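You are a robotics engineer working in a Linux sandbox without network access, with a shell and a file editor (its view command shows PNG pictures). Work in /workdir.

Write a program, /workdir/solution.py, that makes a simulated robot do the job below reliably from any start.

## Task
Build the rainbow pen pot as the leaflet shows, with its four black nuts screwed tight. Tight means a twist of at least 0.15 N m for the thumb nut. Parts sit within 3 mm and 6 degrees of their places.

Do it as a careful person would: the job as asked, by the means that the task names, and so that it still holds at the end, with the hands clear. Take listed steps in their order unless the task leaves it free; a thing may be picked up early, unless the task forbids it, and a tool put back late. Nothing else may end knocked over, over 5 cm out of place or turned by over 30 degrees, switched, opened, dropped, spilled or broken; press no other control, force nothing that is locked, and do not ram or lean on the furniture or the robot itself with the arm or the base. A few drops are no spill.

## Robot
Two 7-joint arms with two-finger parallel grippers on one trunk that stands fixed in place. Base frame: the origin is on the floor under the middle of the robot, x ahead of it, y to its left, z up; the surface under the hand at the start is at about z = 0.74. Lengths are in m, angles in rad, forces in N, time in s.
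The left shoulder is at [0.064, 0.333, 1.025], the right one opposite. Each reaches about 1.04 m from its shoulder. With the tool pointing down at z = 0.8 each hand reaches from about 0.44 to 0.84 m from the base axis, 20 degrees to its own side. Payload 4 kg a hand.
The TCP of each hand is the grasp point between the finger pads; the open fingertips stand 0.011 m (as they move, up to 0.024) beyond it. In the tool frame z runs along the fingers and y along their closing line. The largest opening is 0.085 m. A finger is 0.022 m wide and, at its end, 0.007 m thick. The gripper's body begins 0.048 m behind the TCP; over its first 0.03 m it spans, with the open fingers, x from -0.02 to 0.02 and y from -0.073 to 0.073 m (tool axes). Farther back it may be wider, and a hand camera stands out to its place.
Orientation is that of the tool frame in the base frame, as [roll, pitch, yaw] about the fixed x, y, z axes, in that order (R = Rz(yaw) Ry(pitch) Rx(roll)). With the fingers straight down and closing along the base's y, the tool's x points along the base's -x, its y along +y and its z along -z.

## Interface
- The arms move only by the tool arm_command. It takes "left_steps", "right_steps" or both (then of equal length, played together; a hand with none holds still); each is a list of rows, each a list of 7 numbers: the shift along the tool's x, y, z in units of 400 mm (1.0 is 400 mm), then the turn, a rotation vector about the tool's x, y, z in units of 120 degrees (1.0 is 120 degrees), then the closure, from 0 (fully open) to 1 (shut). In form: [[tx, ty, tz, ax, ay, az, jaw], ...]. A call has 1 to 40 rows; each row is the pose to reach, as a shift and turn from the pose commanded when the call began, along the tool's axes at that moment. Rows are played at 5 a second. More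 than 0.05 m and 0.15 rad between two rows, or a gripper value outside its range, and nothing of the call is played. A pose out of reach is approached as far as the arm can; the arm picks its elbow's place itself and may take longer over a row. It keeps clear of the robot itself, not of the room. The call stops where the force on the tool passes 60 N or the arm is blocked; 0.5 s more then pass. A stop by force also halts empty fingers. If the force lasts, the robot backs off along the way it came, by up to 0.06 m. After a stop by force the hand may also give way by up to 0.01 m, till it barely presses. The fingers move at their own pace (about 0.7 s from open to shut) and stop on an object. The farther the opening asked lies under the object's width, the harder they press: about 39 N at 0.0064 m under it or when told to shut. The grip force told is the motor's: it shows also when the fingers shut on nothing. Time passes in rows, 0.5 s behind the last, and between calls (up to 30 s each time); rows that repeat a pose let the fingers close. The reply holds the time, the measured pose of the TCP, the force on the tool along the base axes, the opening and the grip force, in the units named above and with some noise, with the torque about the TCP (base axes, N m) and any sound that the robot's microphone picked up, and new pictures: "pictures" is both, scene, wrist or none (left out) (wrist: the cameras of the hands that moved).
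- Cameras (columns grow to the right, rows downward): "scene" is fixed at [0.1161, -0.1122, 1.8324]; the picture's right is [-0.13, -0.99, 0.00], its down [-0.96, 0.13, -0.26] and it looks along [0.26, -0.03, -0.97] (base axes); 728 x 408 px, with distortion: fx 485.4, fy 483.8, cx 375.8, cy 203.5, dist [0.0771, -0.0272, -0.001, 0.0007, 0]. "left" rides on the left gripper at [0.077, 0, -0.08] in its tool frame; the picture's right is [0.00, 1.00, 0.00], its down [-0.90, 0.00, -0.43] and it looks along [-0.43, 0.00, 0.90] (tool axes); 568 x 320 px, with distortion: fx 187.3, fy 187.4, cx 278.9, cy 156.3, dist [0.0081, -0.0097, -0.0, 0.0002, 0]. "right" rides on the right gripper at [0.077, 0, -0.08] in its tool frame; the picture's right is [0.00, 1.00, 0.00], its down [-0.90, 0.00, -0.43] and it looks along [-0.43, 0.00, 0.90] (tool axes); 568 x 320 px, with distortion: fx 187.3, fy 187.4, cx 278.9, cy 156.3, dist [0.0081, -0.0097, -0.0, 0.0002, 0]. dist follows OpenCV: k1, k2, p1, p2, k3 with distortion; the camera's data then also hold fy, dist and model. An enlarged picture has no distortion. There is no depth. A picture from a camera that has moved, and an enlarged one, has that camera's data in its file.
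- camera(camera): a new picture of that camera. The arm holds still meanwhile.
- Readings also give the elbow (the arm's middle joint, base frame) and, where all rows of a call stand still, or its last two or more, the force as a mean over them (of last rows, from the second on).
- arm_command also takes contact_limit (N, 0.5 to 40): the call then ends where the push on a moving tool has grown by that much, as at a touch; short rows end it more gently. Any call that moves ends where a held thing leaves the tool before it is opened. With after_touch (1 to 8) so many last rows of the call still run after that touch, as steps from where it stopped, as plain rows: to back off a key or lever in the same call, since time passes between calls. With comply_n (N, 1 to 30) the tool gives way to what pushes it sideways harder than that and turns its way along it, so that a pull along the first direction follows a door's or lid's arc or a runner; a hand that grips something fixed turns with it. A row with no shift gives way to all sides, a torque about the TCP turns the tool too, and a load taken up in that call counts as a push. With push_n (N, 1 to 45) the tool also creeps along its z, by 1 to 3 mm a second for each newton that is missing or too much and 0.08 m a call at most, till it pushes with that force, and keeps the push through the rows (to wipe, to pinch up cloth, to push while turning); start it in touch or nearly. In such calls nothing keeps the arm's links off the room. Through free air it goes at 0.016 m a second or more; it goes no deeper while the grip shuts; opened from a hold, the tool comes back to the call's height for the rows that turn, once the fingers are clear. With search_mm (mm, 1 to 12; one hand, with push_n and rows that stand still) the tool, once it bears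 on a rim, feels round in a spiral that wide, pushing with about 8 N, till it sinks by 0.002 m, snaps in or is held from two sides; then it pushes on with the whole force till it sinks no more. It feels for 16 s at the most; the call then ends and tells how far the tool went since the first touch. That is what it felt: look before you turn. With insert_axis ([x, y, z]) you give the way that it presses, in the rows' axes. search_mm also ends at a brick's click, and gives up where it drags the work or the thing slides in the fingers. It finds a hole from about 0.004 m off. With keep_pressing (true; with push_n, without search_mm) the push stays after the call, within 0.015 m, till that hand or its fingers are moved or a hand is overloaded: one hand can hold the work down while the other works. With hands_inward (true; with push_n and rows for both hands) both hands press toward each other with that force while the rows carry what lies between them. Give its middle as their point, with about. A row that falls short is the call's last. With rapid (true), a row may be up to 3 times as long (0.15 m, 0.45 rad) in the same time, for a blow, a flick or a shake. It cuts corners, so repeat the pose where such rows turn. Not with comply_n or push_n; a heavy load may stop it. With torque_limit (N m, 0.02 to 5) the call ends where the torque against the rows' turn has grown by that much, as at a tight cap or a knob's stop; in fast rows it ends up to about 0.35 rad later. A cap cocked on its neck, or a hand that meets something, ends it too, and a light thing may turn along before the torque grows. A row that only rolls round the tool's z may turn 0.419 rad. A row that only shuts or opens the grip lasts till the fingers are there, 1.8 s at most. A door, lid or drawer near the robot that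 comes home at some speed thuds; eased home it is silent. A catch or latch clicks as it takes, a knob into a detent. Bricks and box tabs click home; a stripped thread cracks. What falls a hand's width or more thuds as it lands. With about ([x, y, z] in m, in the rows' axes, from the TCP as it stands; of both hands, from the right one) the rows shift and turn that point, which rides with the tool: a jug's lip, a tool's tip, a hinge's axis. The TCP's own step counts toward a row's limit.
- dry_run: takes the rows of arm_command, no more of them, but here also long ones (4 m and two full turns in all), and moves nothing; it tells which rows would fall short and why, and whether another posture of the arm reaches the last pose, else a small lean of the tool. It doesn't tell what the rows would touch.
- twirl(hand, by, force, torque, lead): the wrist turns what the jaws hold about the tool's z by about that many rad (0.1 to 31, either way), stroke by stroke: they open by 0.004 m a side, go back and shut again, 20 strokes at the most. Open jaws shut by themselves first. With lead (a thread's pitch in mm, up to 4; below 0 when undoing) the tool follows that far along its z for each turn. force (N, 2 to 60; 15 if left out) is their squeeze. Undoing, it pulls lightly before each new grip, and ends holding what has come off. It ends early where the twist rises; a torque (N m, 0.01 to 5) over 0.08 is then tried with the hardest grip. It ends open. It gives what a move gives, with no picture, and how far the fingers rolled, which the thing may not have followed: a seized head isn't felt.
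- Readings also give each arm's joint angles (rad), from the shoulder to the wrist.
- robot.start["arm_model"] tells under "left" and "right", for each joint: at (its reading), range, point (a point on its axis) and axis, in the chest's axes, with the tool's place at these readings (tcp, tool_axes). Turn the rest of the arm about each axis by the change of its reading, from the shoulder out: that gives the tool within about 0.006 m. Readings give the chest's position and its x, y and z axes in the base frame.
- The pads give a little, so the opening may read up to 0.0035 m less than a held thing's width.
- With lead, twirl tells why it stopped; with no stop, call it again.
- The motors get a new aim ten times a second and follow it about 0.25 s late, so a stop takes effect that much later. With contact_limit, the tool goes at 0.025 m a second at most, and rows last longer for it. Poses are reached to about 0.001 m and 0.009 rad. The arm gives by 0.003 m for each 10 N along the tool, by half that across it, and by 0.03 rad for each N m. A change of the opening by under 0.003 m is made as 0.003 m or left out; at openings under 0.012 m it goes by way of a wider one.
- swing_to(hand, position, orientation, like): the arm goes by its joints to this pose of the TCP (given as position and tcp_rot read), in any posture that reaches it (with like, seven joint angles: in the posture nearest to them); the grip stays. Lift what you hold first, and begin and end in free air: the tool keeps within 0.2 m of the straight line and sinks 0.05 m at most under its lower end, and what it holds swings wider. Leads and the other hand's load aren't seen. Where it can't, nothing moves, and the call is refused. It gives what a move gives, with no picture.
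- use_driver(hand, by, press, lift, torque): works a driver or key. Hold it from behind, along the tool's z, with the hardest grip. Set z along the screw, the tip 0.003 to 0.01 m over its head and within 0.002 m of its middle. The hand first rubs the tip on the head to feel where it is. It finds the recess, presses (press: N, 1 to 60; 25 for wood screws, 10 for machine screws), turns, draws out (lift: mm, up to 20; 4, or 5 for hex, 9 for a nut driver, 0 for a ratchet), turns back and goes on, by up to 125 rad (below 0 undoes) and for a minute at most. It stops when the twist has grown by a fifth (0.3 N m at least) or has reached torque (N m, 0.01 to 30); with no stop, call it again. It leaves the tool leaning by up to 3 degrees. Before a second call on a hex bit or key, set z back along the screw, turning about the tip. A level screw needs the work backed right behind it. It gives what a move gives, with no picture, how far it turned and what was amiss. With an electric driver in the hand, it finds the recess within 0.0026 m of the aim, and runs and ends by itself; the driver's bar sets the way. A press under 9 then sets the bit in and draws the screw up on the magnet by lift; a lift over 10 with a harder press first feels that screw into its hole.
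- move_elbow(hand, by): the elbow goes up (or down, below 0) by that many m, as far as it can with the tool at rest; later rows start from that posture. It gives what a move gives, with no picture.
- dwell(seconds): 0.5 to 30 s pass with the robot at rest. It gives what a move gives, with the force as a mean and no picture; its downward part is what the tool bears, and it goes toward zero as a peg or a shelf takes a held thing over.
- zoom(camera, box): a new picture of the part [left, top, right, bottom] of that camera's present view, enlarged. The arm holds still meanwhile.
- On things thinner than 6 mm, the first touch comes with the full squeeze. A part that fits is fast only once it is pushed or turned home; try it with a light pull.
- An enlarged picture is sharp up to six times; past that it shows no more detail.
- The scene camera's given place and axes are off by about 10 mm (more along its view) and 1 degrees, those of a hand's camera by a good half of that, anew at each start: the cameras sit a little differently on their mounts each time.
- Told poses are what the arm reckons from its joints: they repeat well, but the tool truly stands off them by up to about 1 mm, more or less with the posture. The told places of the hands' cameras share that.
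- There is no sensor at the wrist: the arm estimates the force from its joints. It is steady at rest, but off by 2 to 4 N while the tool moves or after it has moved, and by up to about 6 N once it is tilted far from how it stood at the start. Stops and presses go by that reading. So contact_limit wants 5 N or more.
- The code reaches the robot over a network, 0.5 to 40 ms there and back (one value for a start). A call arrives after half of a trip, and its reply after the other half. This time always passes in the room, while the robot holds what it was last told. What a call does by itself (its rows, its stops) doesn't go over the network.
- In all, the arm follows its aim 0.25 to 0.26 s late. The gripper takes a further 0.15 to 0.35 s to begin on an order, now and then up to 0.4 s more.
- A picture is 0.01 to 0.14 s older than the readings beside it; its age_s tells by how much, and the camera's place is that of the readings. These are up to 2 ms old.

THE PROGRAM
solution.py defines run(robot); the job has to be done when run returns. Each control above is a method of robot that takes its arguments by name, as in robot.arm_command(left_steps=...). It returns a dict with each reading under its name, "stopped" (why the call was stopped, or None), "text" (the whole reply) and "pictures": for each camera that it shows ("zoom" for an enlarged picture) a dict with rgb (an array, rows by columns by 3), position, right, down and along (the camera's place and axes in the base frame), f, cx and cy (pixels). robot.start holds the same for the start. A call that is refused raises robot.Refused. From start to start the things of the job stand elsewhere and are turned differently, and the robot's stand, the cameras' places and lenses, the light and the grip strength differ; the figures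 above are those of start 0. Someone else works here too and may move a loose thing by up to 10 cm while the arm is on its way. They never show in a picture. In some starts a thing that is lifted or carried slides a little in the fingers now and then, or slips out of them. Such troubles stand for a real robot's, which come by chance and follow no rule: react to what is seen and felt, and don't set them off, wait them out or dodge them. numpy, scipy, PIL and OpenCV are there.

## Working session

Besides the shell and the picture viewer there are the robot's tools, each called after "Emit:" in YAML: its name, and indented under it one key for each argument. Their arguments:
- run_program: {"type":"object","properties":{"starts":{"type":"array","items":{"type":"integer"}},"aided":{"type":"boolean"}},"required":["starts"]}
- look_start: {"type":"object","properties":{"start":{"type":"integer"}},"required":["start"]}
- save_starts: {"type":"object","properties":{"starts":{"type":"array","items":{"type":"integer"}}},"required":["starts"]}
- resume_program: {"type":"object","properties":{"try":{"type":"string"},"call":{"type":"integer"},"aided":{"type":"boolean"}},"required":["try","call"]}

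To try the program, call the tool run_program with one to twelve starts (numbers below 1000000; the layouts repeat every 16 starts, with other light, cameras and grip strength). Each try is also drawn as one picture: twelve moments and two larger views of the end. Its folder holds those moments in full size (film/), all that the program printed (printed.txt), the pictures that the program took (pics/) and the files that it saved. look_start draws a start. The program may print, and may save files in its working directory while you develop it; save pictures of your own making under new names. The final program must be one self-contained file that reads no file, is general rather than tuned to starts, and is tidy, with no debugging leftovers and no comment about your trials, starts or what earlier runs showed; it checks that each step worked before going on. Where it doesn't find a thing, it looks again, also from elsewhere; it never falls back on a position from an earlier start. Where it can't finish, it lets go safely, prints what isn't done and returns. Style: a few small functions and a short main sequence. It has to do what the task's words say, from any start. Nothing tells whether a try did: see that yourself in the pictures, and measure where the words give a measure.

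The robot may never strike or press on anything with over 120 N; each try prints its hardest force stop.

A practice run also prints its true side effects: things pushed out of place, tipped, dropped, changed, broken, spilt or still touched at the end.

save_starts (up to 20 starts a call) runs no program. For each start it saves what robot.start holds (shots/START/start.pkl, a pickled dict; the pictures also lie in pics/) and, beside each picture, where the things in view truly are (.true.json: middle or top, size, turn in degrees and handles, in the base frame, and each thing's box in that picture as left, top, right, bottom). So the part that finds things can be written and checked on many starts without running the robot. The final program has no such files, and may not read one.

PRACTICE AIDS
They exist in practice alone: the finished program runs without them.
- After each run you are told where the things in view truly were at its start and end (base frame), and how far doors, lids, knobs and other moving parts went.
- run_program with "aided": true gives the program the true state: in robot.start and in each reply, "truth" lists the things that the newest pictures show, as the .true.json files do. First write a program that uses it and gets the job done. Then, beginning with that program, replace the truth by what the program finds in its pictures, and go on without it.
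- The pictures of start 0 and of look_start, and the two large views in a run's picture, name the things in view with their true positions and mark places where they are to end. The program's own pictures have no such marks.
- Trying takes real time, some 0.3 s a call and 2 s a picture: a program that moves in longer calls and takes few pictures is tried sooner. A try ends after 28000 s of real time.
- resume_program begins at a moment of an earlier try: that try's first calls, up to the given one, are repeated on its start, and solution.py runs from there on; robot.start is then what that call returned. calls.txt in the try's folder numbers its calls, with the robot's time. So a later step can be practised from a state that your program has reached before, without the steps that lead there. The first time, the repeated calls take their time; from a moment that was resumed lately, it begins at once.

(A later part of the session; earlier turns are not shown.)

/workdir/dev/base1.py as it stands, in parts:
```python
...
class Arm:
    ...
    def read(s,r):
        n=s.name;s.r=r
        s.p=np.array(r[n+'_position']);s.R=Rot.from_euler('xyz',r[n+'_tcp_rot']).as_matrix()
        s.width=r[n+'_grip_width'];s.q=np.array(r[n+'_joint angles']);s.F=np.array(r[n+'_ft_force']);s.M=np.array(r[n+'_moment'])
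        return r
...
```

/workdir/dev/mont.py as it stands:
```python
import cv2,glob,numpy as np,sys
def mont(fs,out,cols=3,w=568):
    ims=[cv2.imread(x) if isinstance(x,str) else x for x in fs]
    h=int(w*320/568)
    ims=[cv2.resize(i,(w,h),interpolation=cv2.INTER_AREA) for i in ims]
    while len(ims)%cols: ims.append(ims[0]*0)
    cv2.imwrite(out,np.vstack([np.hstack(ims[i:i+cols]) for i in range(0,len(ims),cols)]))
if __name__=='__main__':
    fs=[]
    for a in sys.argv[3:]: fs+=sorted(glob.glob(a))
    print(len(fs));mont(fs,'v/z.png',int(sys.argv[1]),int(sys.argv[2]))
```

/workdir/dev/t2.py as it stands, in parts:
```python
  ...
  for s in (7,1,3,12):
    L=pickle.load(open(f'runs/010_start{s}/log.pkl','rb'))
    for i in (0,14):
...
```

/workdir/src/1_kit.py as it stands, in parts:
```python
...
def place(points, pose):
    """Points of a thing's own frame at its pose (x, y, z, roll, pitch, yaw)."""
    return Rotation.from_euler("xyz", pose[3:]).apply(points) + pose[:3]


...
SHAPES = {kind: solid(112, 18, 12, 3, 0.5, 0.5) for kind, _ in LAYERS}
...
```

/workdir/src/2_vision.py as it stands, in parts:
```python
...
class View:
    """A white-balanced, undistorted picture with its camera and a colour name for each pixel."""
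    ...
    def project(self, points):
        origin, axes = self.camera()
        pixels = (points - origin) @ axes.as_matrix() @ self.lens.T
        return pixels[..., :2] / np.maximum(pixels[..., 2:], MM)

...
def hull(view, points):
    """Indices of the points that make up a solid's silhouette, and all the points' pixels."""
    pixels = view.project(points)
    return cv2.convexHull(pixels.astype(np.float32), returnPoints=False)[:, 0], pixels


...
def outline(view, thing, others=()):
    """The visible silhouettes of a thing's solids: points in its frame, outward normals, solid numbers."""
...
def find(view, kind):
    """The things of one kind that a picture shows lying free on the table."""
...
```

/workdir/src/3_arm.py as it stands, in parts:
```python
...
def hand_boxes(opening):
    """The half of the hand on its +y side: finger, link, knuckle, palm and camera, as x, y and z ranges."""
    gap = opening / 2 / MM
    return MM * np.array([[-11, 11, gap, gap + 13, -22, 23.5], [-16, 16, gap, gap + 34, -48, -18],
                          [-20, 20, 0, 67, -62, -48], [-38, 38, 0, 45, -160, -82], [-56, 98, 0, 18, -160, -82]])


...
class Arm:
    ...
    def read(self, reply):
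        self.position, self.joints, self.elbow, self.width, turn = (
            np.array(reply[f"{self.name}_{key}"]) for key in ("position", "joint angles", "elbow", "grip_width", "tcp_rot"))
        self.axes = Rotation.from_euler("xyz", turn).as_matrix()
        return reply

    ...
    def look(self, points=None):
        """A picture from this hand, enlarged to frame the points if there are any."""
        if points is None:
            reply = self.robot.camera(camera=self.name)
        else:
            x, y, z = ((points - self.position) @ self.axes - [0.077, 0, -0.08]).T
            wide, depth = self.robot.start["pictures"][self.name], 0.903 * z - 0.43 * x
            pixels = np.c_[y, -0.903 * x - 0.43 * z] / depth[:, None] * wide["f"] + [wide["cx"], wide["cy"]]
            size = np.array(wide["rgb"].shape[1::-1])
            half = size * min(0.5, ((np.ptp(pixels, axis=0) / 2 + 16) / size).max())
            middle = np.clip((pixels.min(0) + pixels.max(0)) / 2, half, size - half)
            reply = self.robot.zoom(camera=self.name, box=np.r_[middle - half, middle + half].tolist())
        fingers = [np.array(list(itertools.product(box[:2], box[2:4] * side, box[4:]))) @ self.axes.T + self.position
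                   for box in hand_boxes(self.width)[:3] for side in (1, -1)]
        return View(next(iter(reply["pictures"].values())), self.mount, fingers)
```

```bash
cd /workdir; cat > dev/lib.py <<'EOF'
import pickle,sys,glob,time,os
sys.path.insert(0,'/workdir/dev')
from mont import mont
def note(*a): pass
def keep(*a,**k): pass
for f in sorted(glob.glob('/workdir/src/[0-9]_*.py')): exec(compile(open(f).read(),f,'exec'))
np.set_printoptions(linewidth=200,precision=4,suppress=True)
COL=dict(table=(255,255,255),nut=(0,0,0),bead=(200,100,255),red=(0,0,255),orange=(0,128,255),wood=(90,150,190),yellow=(0,255,255),green=(0,160,0),blue=(255,0,0),purple=(160,0,110))
def cmap(v):
    im=np.zeros(v.names.shape+(3,),'u1')
    for k,c in COL.items(): im[v.names==k]=c
    return im
class Run:
    def __init__(s,name):
        d=glob.glob(f'/workdir/runs/{name}')[-1];s.dir=d
        s.log,k=pickle.load(open(d+'/log.pkl','rb'));s.kept=[(t,i,pickle.loads(b)) for t,i,b in k];s.mounts={'left':np.zeros(6),'right':np.zeros(6)}
        for l in open(d+'/notes.txt'):
            if '] mount' in l: s.mounts[l.split()[3]]=np.array(eval(l[l.index('[',2):l.rindex(']')+1]))/1000
    def state(s,i,arm):
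        for e in s.log[i::-1]:
            if arm+'_position' in e[2]: r=e[2];return np.array(r[arm+'_position']),Rotation.from_euler('xyz',r[arm+'_tcp_rot']).as_matrix(),r[arm+'_grip_width']
    def view(s,i,mount=None):
        n,kw,r,_=s.log[i];arm=kw['camera'];p,R,w=s.state(i,arm)
        fingers=[np.array(list(itertools.product(b[:2],b[2:4]*side,b[4:])))@R.T+p for b in hand_boxes(w)[:3] for side in (1,-1)]
        v=View(next(iter(r['pictures'].values())),s.mounts[arm] if mount is None else mount,fingers);v.truth=r.get('truth');return v
    def shots(s): return [i for i,e in enumerate(s.log) if e[0] in('camera','zoom')]
def draw(view,things,k=2,hand=True):
    im=cv2.resize(np.clip(view.rgb[:,:,::-1]*200,0,255).astype('u1'),None,fx=k,fy=k,interpolation=cv2.INTER_CUBIC)
    for b in view.hand if hand else []:
        c,p=hull(view,b);cv2.polylines(im,[((p[c]+.5)*k).astype(int)],True,(255,255,0),1)
    for t in things:
        P,N,_=outline(view,t,[o for o in things if o is not t])
        for u in view.project(place(P,t.pose)): cv2.circle(im,tuple((((u+.5)*k-.5)*16).astype(int).tolist()),16,(0,255,0),-1,cv2.LINE_AA,4)
        u=view.project(t.pose[:3])*k
        if hasattr(t,'score'): cv2.putText(im,'%s %.2f'%(t.kind[:2],t.score),(int(u[0])+8,int(u[1])-8),0,.45,(0,0,255),1,cv2.LINE_AA)
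    return im
def shown(v): return draw(v,[x for k in SHAPES for x in find(v,k)])
EOF
cat > dev/t3.py <<'EOF'
from lib import *
R=Run('013_start4')
mont([shown(R.view(171)),cmap(R.view(171)),shown(R.view(220)),shown(R.view(206))],'v/z.png',2,900)
for i in range(206,221):
    n,kw,r,who=R.log[i];print(i,n,who,r.get('time'),r.get('left_position'),r.get('left_grip_width'),r.get('stopped'),r.get('text','')[-150:] if r.get('text') and n=='arm_command' else '')
last={}
for i in R.shots():
    T=R.log[i][2].get('truth')
    if i in(171,220): print(T[:2])
EOF
python3 dev/t3.py
```

```text
206 camera run/add/approach/look None None None None 
207 arm_command run/add/pick/move 304.0 [0.5973, 0.1245, 0.7882] 0.0313 None 
208 arm_command run/add/pick/move 305.4 [0.5973, 0.1241, 0.7666] 0.0313 None 
209 arm_command run/add/pick/move 306.9 [0.5973, 0.1241, 0.7667] 0.0205 None 
210 arm_command add/pick/lift/move 308.2 [0.5974, 0.1253, 0.9158] 0.0205 None 
211 arm_command add/put_down/lift/move 308.9 [0.5978, 0.125, 0.9155] 0.0205 None 
212 arm_command add/put_down/travel/move 310.8 [0.5025, 0.0405, 0.9159] 0.0205 None 
213 move_elbow run/add/put_down/travel 311.8 [0.5025, 0.0406, 0.9162] 0.0205 None 
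214 arm_command add/put_down/release/move 313.1 [0.5025, 0.0406, 0.9162] 0.0313 None out the tool's z of: [3.84, -2.269]
chest position: [0.0001, -0.0, 1.0248]
chest axes: [[1.0, 0.0, 0.0], [0.0, 1.0, 0.0], [0.0, 0.0, 1.0]]
heard: thud
215 arm_command put_down/release/lift/move 313.8 [0.5025, 0.0406, 0.9162] 0.0313 None 
216 arm_command use/park/lift/move 314.5 [0.5025, 0.0406, 0.9162] 0.0313 None 
217 arm_command use/park/travel/move 318.4 [0.3292, 0.6211, 1.0282] 0.0313 None 
218 move_elbow approach/use/park/travel 321.3 [0.3289, 0.6206, 1.0283] 0.0313 None 
219 arm_command add/approach/travel/move 324.8 [0.3295, 0.621, 1.0284] 0.0313 None 
220 camera run/add/approach/look None None None None 
[{'name': 'pot base', 'centre': [0.456, -0.229, 0.798], 'size': [0.128, 0.128, 0.117], 'yaw': -90.0, 'tilt': 0, 'foot_top_z': [0.74, 0.857]}, {'name': 'drilled stick', 'centre': [0.456, -0.272, 0.764], 'size': [0.112, 0.018, 0.012], 'yaw': 0.0, 'tilt': 0, 'foot_top_z': [0.758, 0.77]}]
[]
```

View /workdir/v/z.png

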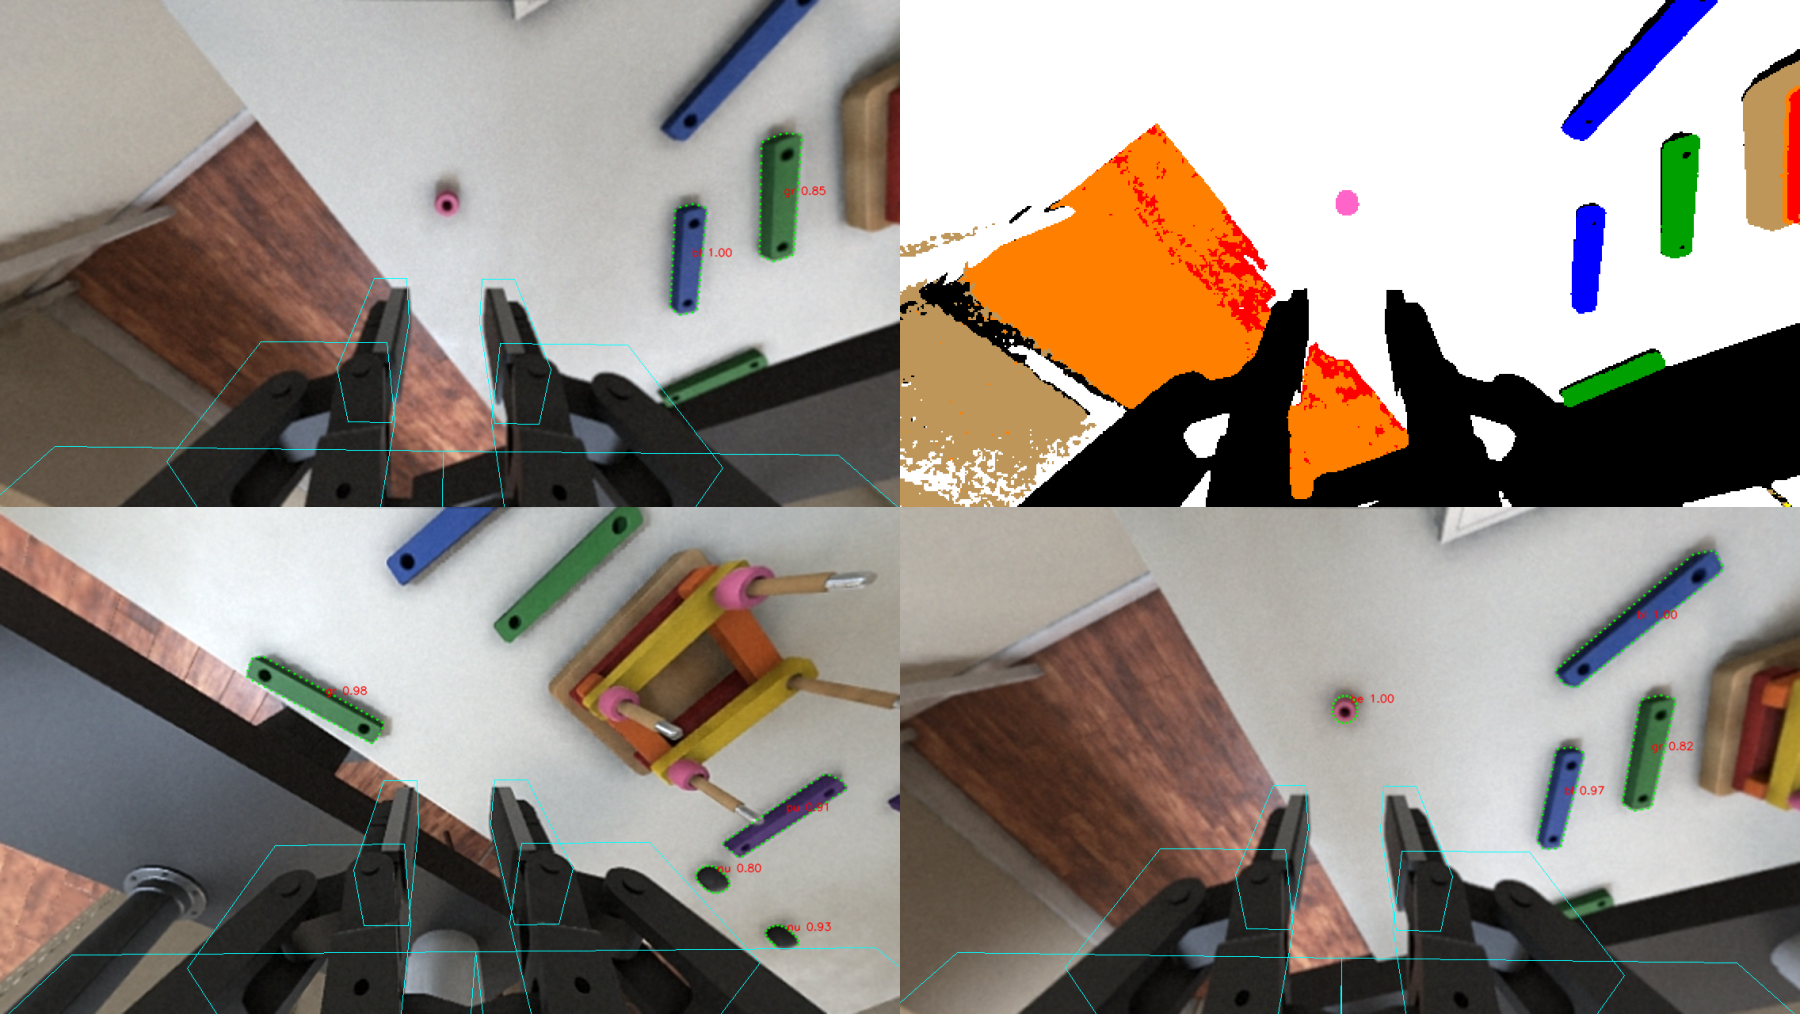

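View /workdir/runs/013_start4/film.png

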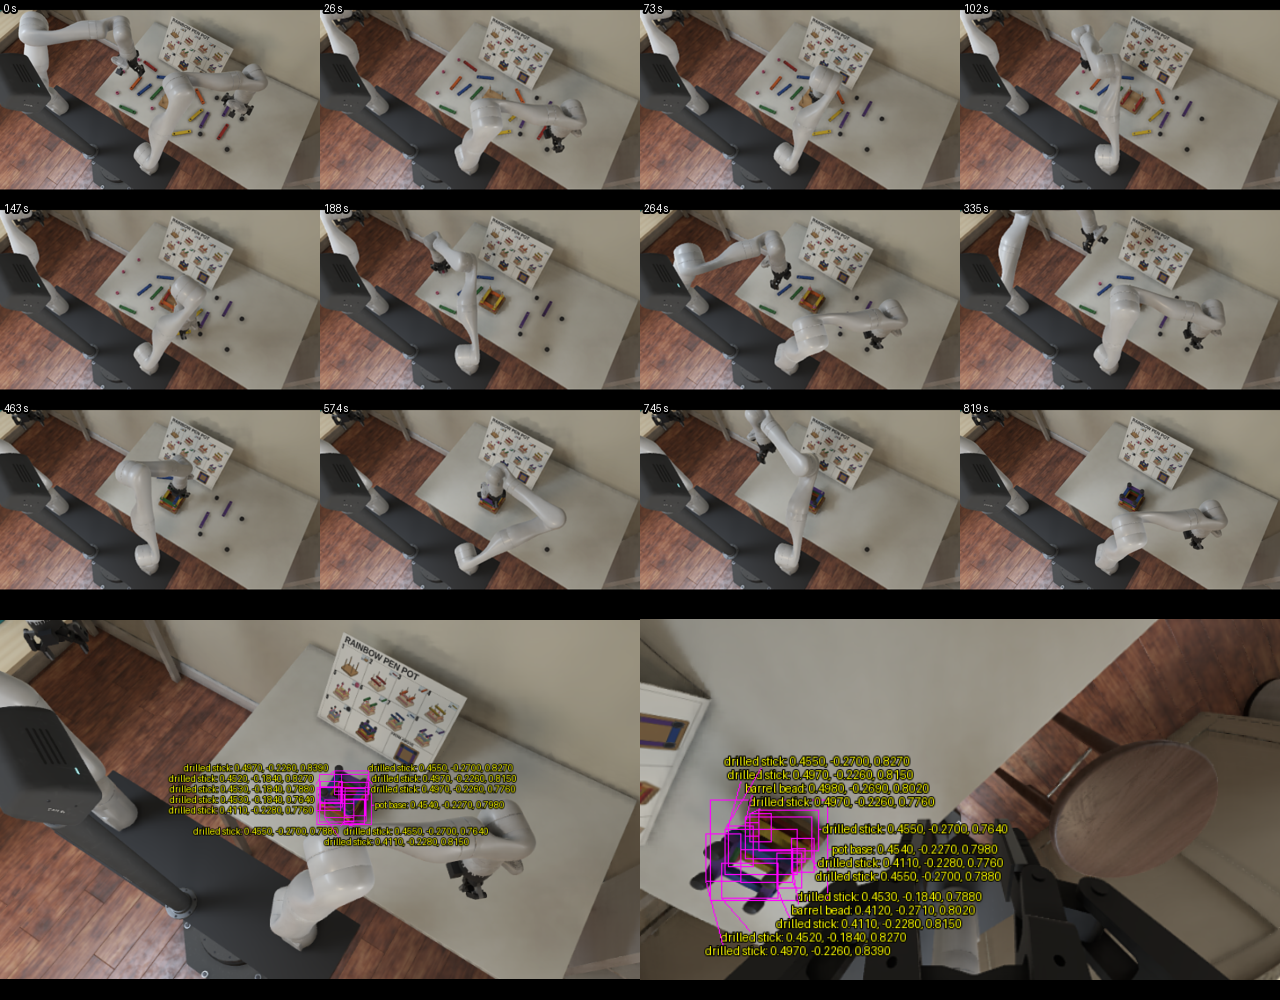

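```bash
cd /workdir; ls; ls dev runs | head -60; wc -l src/*; cat src/1_kit.py src/2_vision.py
```

```text
dev
pics
runs
shots
solution.py
src
start0
v
dev:
base0.py
base1.py
build.sh
col.py
e1.py
e2.py
e3.py
e4.py
e5.py
e6.py
e7.py
e8.py
e9.py
fit0.py
g1.py
g2.py
g3.py
g4.py
lib.py
log.py
mont.py
off.npy
side.py
stat.py
t1.py
t2.py
t3.py
tri.py
x.npy

runs:
002_start15
003_start15
004_start15
005_start15
006_start15
007_start15
008_start15
010_start1
010_start12
010_start3
010_start7
011_start7
013_start4
   84 src/1_kit.py
  196 src/2_vision.py
  119 src/3_arm.py
  276 src/4_job.py
  675 total
"""Builds the rainbow pen pot.

The right hand threads every part onto the posts. The left hand fetches what lies out of the
right one's reach and holds the pot while the nuts are tightened.
"""
import itertools

import cv2
import numpy as np
from scipy.ndimage import gaussian_filter1d, map_coordinates
from scipy.optimize import least_squares
from scipy.spatial import Delaunay, cKDTree
from scipy.spatial.transform import Rotation

MM = 0.001
TABLE = 0.74
TRAVEL = 0.915          # TCP height at which a held part clears the pot
FINGERTIP = 23.5 * MM   # how far the nearly shut fingers reach past the TCP
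POST = 43 * MM          # the posts stand at (+-POST, +-POST) on the base

# The leaflet's layers from the bottom up: the kind of part and its places (x, y, yaw) on the base.
ALONG = [(0, POST, 0), (0, -POST, 0)]
ACROSS = [(POST, 0, np.pi / 2), (-POST, 0, np.pi / 2)]
CORNERS = [(POST, POST, 0), (POST, -POST, 0), (-POST, -POST, 0), (-POST, POST, 0)]
LAYERS = [("red", ALONG), ("orange", ACROSS), ("yellow", ALONG), ("bead", CORNERS),
          ("green", ACROSS), ("blue", ALONG), ("purple", ACROSS), ("nut", CORNERS)]
HUES = {"bead": (-50, -9), "red": (-9, 10), "orange": (10, 26), "wood": (26, 40), "yellow": (40, 75),
        "green": (90, 170), "blue": (195, 243), "purple": (243, 295)}


class Unfinished(Exception):
    """The job cannot be carried further."""


def wrap(angle, period=2 * np.pi):
    return (angle + period / 2) % period - period / 2


def unit(angle):
    return np.array([np.cos(angle), np.sin(angle)])


def place(points, pose):
    """Points of a thing's own frame at its pose (x, y, z, roll, pitch, yaw)."""
    return Rotation.from_euler("xyz", pose[3:]).apply(points) + pose[:3]


def solid(length, width, height, corner, inset, taper):
    """Points round a centred, rounded block whose top and bottom are drawn in (sizes in mm)."""
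    ways = unit((np.arange(24) + 0.5) * np.pi / 12).T
    centres = np.sign(ways) * [length / 2 - corner, width / 2 - corner]
    rings = [(inset, -height / 2), (0, taper - height / 2), (0, height / 2 - taper), (inset, height / 2)]
    return MM * np.vstack([np.c_[centres + ways * (corner - i), np.full(24, z)] for i, z in rings])


SHAPES = {kind: solid(112, 18, 12, 3, 0.5, 0.5) for kind, _ in LAYERS}
SHAPES.update(bead=solid(21, 21, 16, 10.5, 1.2, 3), nut=solid(26, 26, 19.5, 13, 2.2, 4.7),
              wood=solid(128, 128, 18, 8, 0.5, 0.5))


class Thing:
    """A rigid thing: convex solids, each of one colour, and the pose of their frame."""

    def __init__(self, kind, x, y, yaw):
        self.kind = kind
        self.size = np.ptp(SHAPES[kind], axis=0)
        self.round = kind in ("bead", "nut")
        self.pose = np.array([x, y, TABLE + self.size[2] / 2, 0, 0, yaw])
        self.solids = [(kind, SHAPES[kind])]
        if kind == "wood":
            for x, y, _ in CORNERS:
                self.solids += [("wood", solid(8, 8, 86, 4, 0.7, 0.7) + [x, y, 52 * MM]),
                                ("steel", solid(6, 6, 13, 3, 0.7, 0.7) + [x, y, 101.5 * MM])]

    def bodies(self):
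        return [place(points, self.pose) for _, points in self.solids]

    def rims(self):
        """Close-set points along the top edge of each solid."""
        tops = np.array([points[-24:] for points in self.bodies()])
        return np.linspace(tops, np.roll(tops, 1, 1), 2 if self.round else 16, endpoint=False).reshape(-1, 3)

    def apart(self, other):
        return np.linalg.norm(self.pose[:2] - other.pose[:2])


# ---------------------------------------------------------------- seeing

class View:
    """A white-balanced, undistorted picture with its camera and a colour name for each pixel."""

    def __init__(self, picture, mount, hand):
        self.picture, self.mount, self.hand = picture, mount, hand
        self.lens = np.array([[picture["f"], 0, picture["cx"]],
                              [0, picture.get("fy", picture["f"]), picture["cy"]], [0, 0, 1]])
        rgb = cv2.undistort(picture["rgb"], self.lens, np.array(picture.get("dist", np.zeros(5)), float))
        _, saturation, value = cv2.split(cv2.cvtColor(rgb, cv2.COLOR_RGB2HSV))
        pale = (saturation < 55) & (value >= np.percentile(value[saturation < 55], 55))
        self.rgb = (rgb / np.median(rgb[pale], axis=0)).astype(np.float32)
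        hue, saturation, value = cv2.split(cv2.cvtColor(cv2.GaussianBlur(self.rgb, (0, 0), 0.6), cv2.COLOR_RGB2HSV))
        self.names = np.where(value < 0.45, "nut", "table").astype("U6")
        for kind, (low, high) in HUES.items():
            self.names[((hue - low) % 360 < high - low) & (saturation > 0.27) & (saturation * value > 0.09)] = kind

    def camera(self):
        """The camera's place and axes, corrected for how it sits on its mount."""
        told = Rotation.from_matrix(np.array([self.picture[k] for k in ("right", "down", "along")]).T)
        return self.picture["position"] + told.apply(self.mount[:3]), told * Rotation.from_rotvec(self.mount[3:])

    def project(self, points):
        origin, axes = self.camera()
        pixels = (points - origin) @ axes.as_matrix() @ self.lens.T
        return pixels[..., :2] / np.maximum(pixels[..., 2:], MM)

    def rays(self, pixels):
        origin, axes = self.camera()
        return origin, axes.apply(np.c_[pixels, np.ones(len(pixels))] @ np.linalg.inv(self.lens).T)

    def cast(self, pixels, z):
        origin, rays = self.rays(pixels)
        return origin + rays * np.reshape((z - origin[2]) / np.minimum(rays[:, 2], -MM), (-1, 1))

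    def name(self, pixels):
        limit = np.array(self.names.shape[::-1]) - 1
        column, row = np.clip(np.round(pixels), 0, limit).astype(int).T
        return self.names[row, column].T

    def scale(self, point):
        """Pixels per metre at a point."""
        origin, axes = self.camera()
        return self.lens[0, 0] / ((point - origin) @ axes.as_matrix()[:, 2])


def hull(view, points):
    """Indices of the points that make up a solid's silhouette, and all the points' pixels."""
    pixels = view.project(points)
    return cv2.convexHull(pixels.astype(np.float32), returnPoints=False)[:, 0], pixels


def hidden(view, points, bodies, margin=2.0):
    """Which points lie outside the picture, or behind the fingers or one of the bodies."""
    pixels = view.project(points)
    found = ((pixels < margin) | (pixels > np.array(view.names.shape[::-1]) - 1 - margin)).any(1)
    for body in bodies + view.hand:
        corners, seen = hull(view, body)
        sides = np.roll(seen[corners], -1, 0) - seen[corners]
        outward = sides[:, ::-1] * [1, -1] / np.hypot(*sides.T)[:, None]
        outside = (pixels @ outward.T - (seen[corners] * outward).sum(1)).max(1)
        found |= (outside < margin) & (points[:, 2] < body[:, 2].max() - 0.2 * MM)
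    return found


def outline(view, thing, others=()):
    """The visible silhouettes of a thing's solids: points in its frame, outward normals, solid numbers."""
    bodies, samples = thing.bodies(), []
    for number, (_, points) in enumerate(thing.solids):
        corners, pixels = hull(view, bodies[number])
        corners = np.r_[corners, corners[0]]
        sides = np.diff(pixels[corners], axis=0)
        way = np.r_[0, np.cumsum(np.hypot(*sides.T))]
        stops = (np.arange(count := int(np.clip(way[-1] / 4, 20, 150))) + 0.5) * way[-1] / count
        spots = np.array([np.interp(stops, way, axis) for axis in points[corners].T]).T
        sides = sides[np.searchsorted(way, stops) - 1]
        rest = bodies[:number] + bodies[number + 1:] + [body for other in others for body in other.bodies()]
        shown = ~hidden(view, place(spots, thing.pose), rest)
        normals = sides[:, ::-1] * [1, -1] / np.hypot(*sides.T)[:, None]
        samples.append((spots[shown], normals[shown], np.full(shown.sum(), number)))
    return [np.concatenate(column) for column in zip(*samples)]


def edges(view, pixels, normals, reach):
    """The strongest change of colour within reach pixels along each normal, and how clear it is."""
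    steps = np.arange(-reach - 3, reach + 3.1, 0.25)
    columns, rows = (pixels[:, None] + steps[:, None] * normals[:, None]).transpose(2, 0, 1)
    colours = np.stack([map_coordinates(plane, [rows, columns], order=1, mode="nearest")
                        for plane in cv2.split(view.rgb)], -1)
    tints = colours / (colours.sum(2, keepdims=True) + 0.1)
    change = (np.linalg.norm(gaussian_filter1d(colours, 3, axis=1, order=1), axis=2)
              * (np.linalg.norm(gaussian_filter1d(tints, 5, axis=1, order=1), axis=2) + 0.001))[:, 12:-12]
    weights = (change / (change.max(1, keepdims=True) + 1e-12)) ** 8
    weights *= abs(np.arange(change.shape[1]) - change.argmax(1)[:, None]) <= 4
    shift = weights @ steps[12:-12] / (weights.sum(1) + 1e-12)
    return pixels + shift[:, None] * normals, np.minimum(1, np.sqrt(change.max(1) / 1e-4))


def fit(view, thing, free, reaches, others=()):
    """Moves the free entries of a thing's pose till its silhouettes lie on the picture's edges."""
    for reach in reaches:
        points, normals, _ = outline(view, thing, others)
        if len(points) < 10:
            return
        reach = max(1.5, reach * view.scale(thing.pose[:3]))
        found, weights = edges(view, view.project(place(points, thing.pose)), normals, reach)
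        moves = np.diag([MM, MM, MM, 0.02, 0.02, 0.02])[free]

        def misfit(step):
            pixels = view.project(place(points, thing.pose + step @ moves))
            return np.r_[((pixels - found) * normals).sum(1) * weights, 0.05 * step]

        thing.pose += least_squares(misfit, np.zeros(len(free)), loss="cauchy", f_scale=max(0.6, reach / 6)).x @ moves


def agreement(view, thing, others=(), background=None):
    """For each solid, the share of its visible silhouette with its colour inside and another outside."""
    points, normals, numbers = outline(view, thing, others)
    pixels = view.project(place(points, thing.pose))
    step = normals * max(1.3, (1.7 * MM + thing.size[1] / 50) * view.scale(thing.pose[:3]))
    kinds = np.array([kind for kind, _ in thing.solids])[numbers]
    outside = view.name(pixels + 1.5 * step)
    good = (view.name(pixels - step) == kinds) & (outside == background if background else outside != kinds)
    return [good[numbers == n].mean() if (numbers == n).sum() >= 10 else np.nan for n in range(len(thing.solids))]


def find(view, kind):
    """The things of one kind that a picture shows lying free on the table."""
    mask = (view.names == kind).astype(np.uint8)
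    if kind == "wood":
        mask = cv2.morphologyEx(mask, cv2.MORPH_OPEN, np.ones((9, 9)))
    found = []
    for contour in cv2.findContours(mask, cv2.RETR_EXTERNAL, cv2.CHAIN_APPROX_NONE)[0]:
        thing = Thing(kind, 0, 0, 0)
        spots = view.cast(contour[:, 0], thing.pose[2])[:, :2]
        centre, sides, degrees = cv2.minAreaRect(spots.astype(np.float32))
        excess = np.sort(sides)[::-1] - thing.size[:2]
        if len(contour) < 10 or not (-14 * MM < excess).all() or (excess > 45 * MM).any() or np.hypot(*centre) > 1.1:
            continue
        thing.pose[[0, 1, 5]] = *centre, np.radians(degrees + 90 * (sides[1] > sides[0]))
        if hidden(view, thing.bodies()[0], []).mean() > 0.2:
            continue
        fit(view, thing, [0, 1] if thing.round else [0, 1, 5], [5 * MM, 2 * MM])
        thing.score = agreement(view, thing, background="table")[0]
        if thing.score > 0.55:
            found.append(thing)
    return found


def sightings(views, radius):
    """Groups of (view, thing) in which two or more pictures show one thing at the same place."""
    groups = []
    for view, kind in itertools.product(views, SHAPES):
        for thing in find(view, kind):
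            group = next((g for g in groups if g[0][1].kind == kind and g[0][1].apart(thing) < radius), None)
            if group is None:
                groups.append(group := [])
            group.append((view, thing))
    return [group for group in groups if len(group) > 1]


def calibrate(views, radius):
    """Sets the camera's mount so that all its pictures put each stick at the same place."""
    sticks = [[(view, view.project(thing.pose[None, :3])) for view, thing in group]
              for group in sightings(views, radius) if group[0][1].size[2] < 13 * MM]
    sizes = np.repeat([6 * MM, 0.01], 3)

    def scatter(offset):
        views[0].mount[:] = offset * sizes
        spots = [np.array([view.cast(pixel, TABLE + 6 * MM)[0, :2] for view, pixel in stick]) for stick in sticks]
        return np.concatenate([(spot - spot.mean(0)).ravel() / MM for spot in spots] + [0.5 * offset])

    scatter(least_squares(scatter, views[0].mount / sizes, loss="soft_l1").x)
    return len(sticks) >= 3


def tall_points(views):
    """Points on whatever stands high on the table, triangulated between successive pictures."""
    sift = cv2.SIFT_create(contrastThreshold=0.02)
    marks = [sift.detectAndCompute(np.uint8(np.clip(view.rgb.mean(2) * 200, 0, 255)), None) for view in views]
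    points = [np.zeros((0, 3))]
    for i in range(len(views) - 1):
        pairs = [best for best, second in cv2.BFMatcher().knnMatch(marks[i][1], marks[i + 1][1], 2)
                 if best.distance < 0.75 * second.distance]
        a, u = views[i].rays(np.reshape([marks[i][0][pair.queryIdx].pt for pair in pairs], (-1, 2)))
        b, v = views[i + 1].rays(np.reshape([marks[i + 1][0][pair.trainIdx].pt for pair in pairs], (-1, 2)))
        across = np.cross(u, v)
        size = np.linalg.norm(across, axis=1) + 1e-9
        depth = (np.cross(b - a, v) * across).sum(1) / size ** 2
        points.append((a + u * depth[:, None])[(abs(across @ (b - a)) / size < 3 * MM) & (depth > 0.1) & (depth < 0.7)])
    points = np.vstack(points)
    points = points[points[:, 2] > TABLE + 30 * MM]
    return points[cKDTree(points).query_ball_point(points, 50 * MM, return_length=True) >= 6]
```

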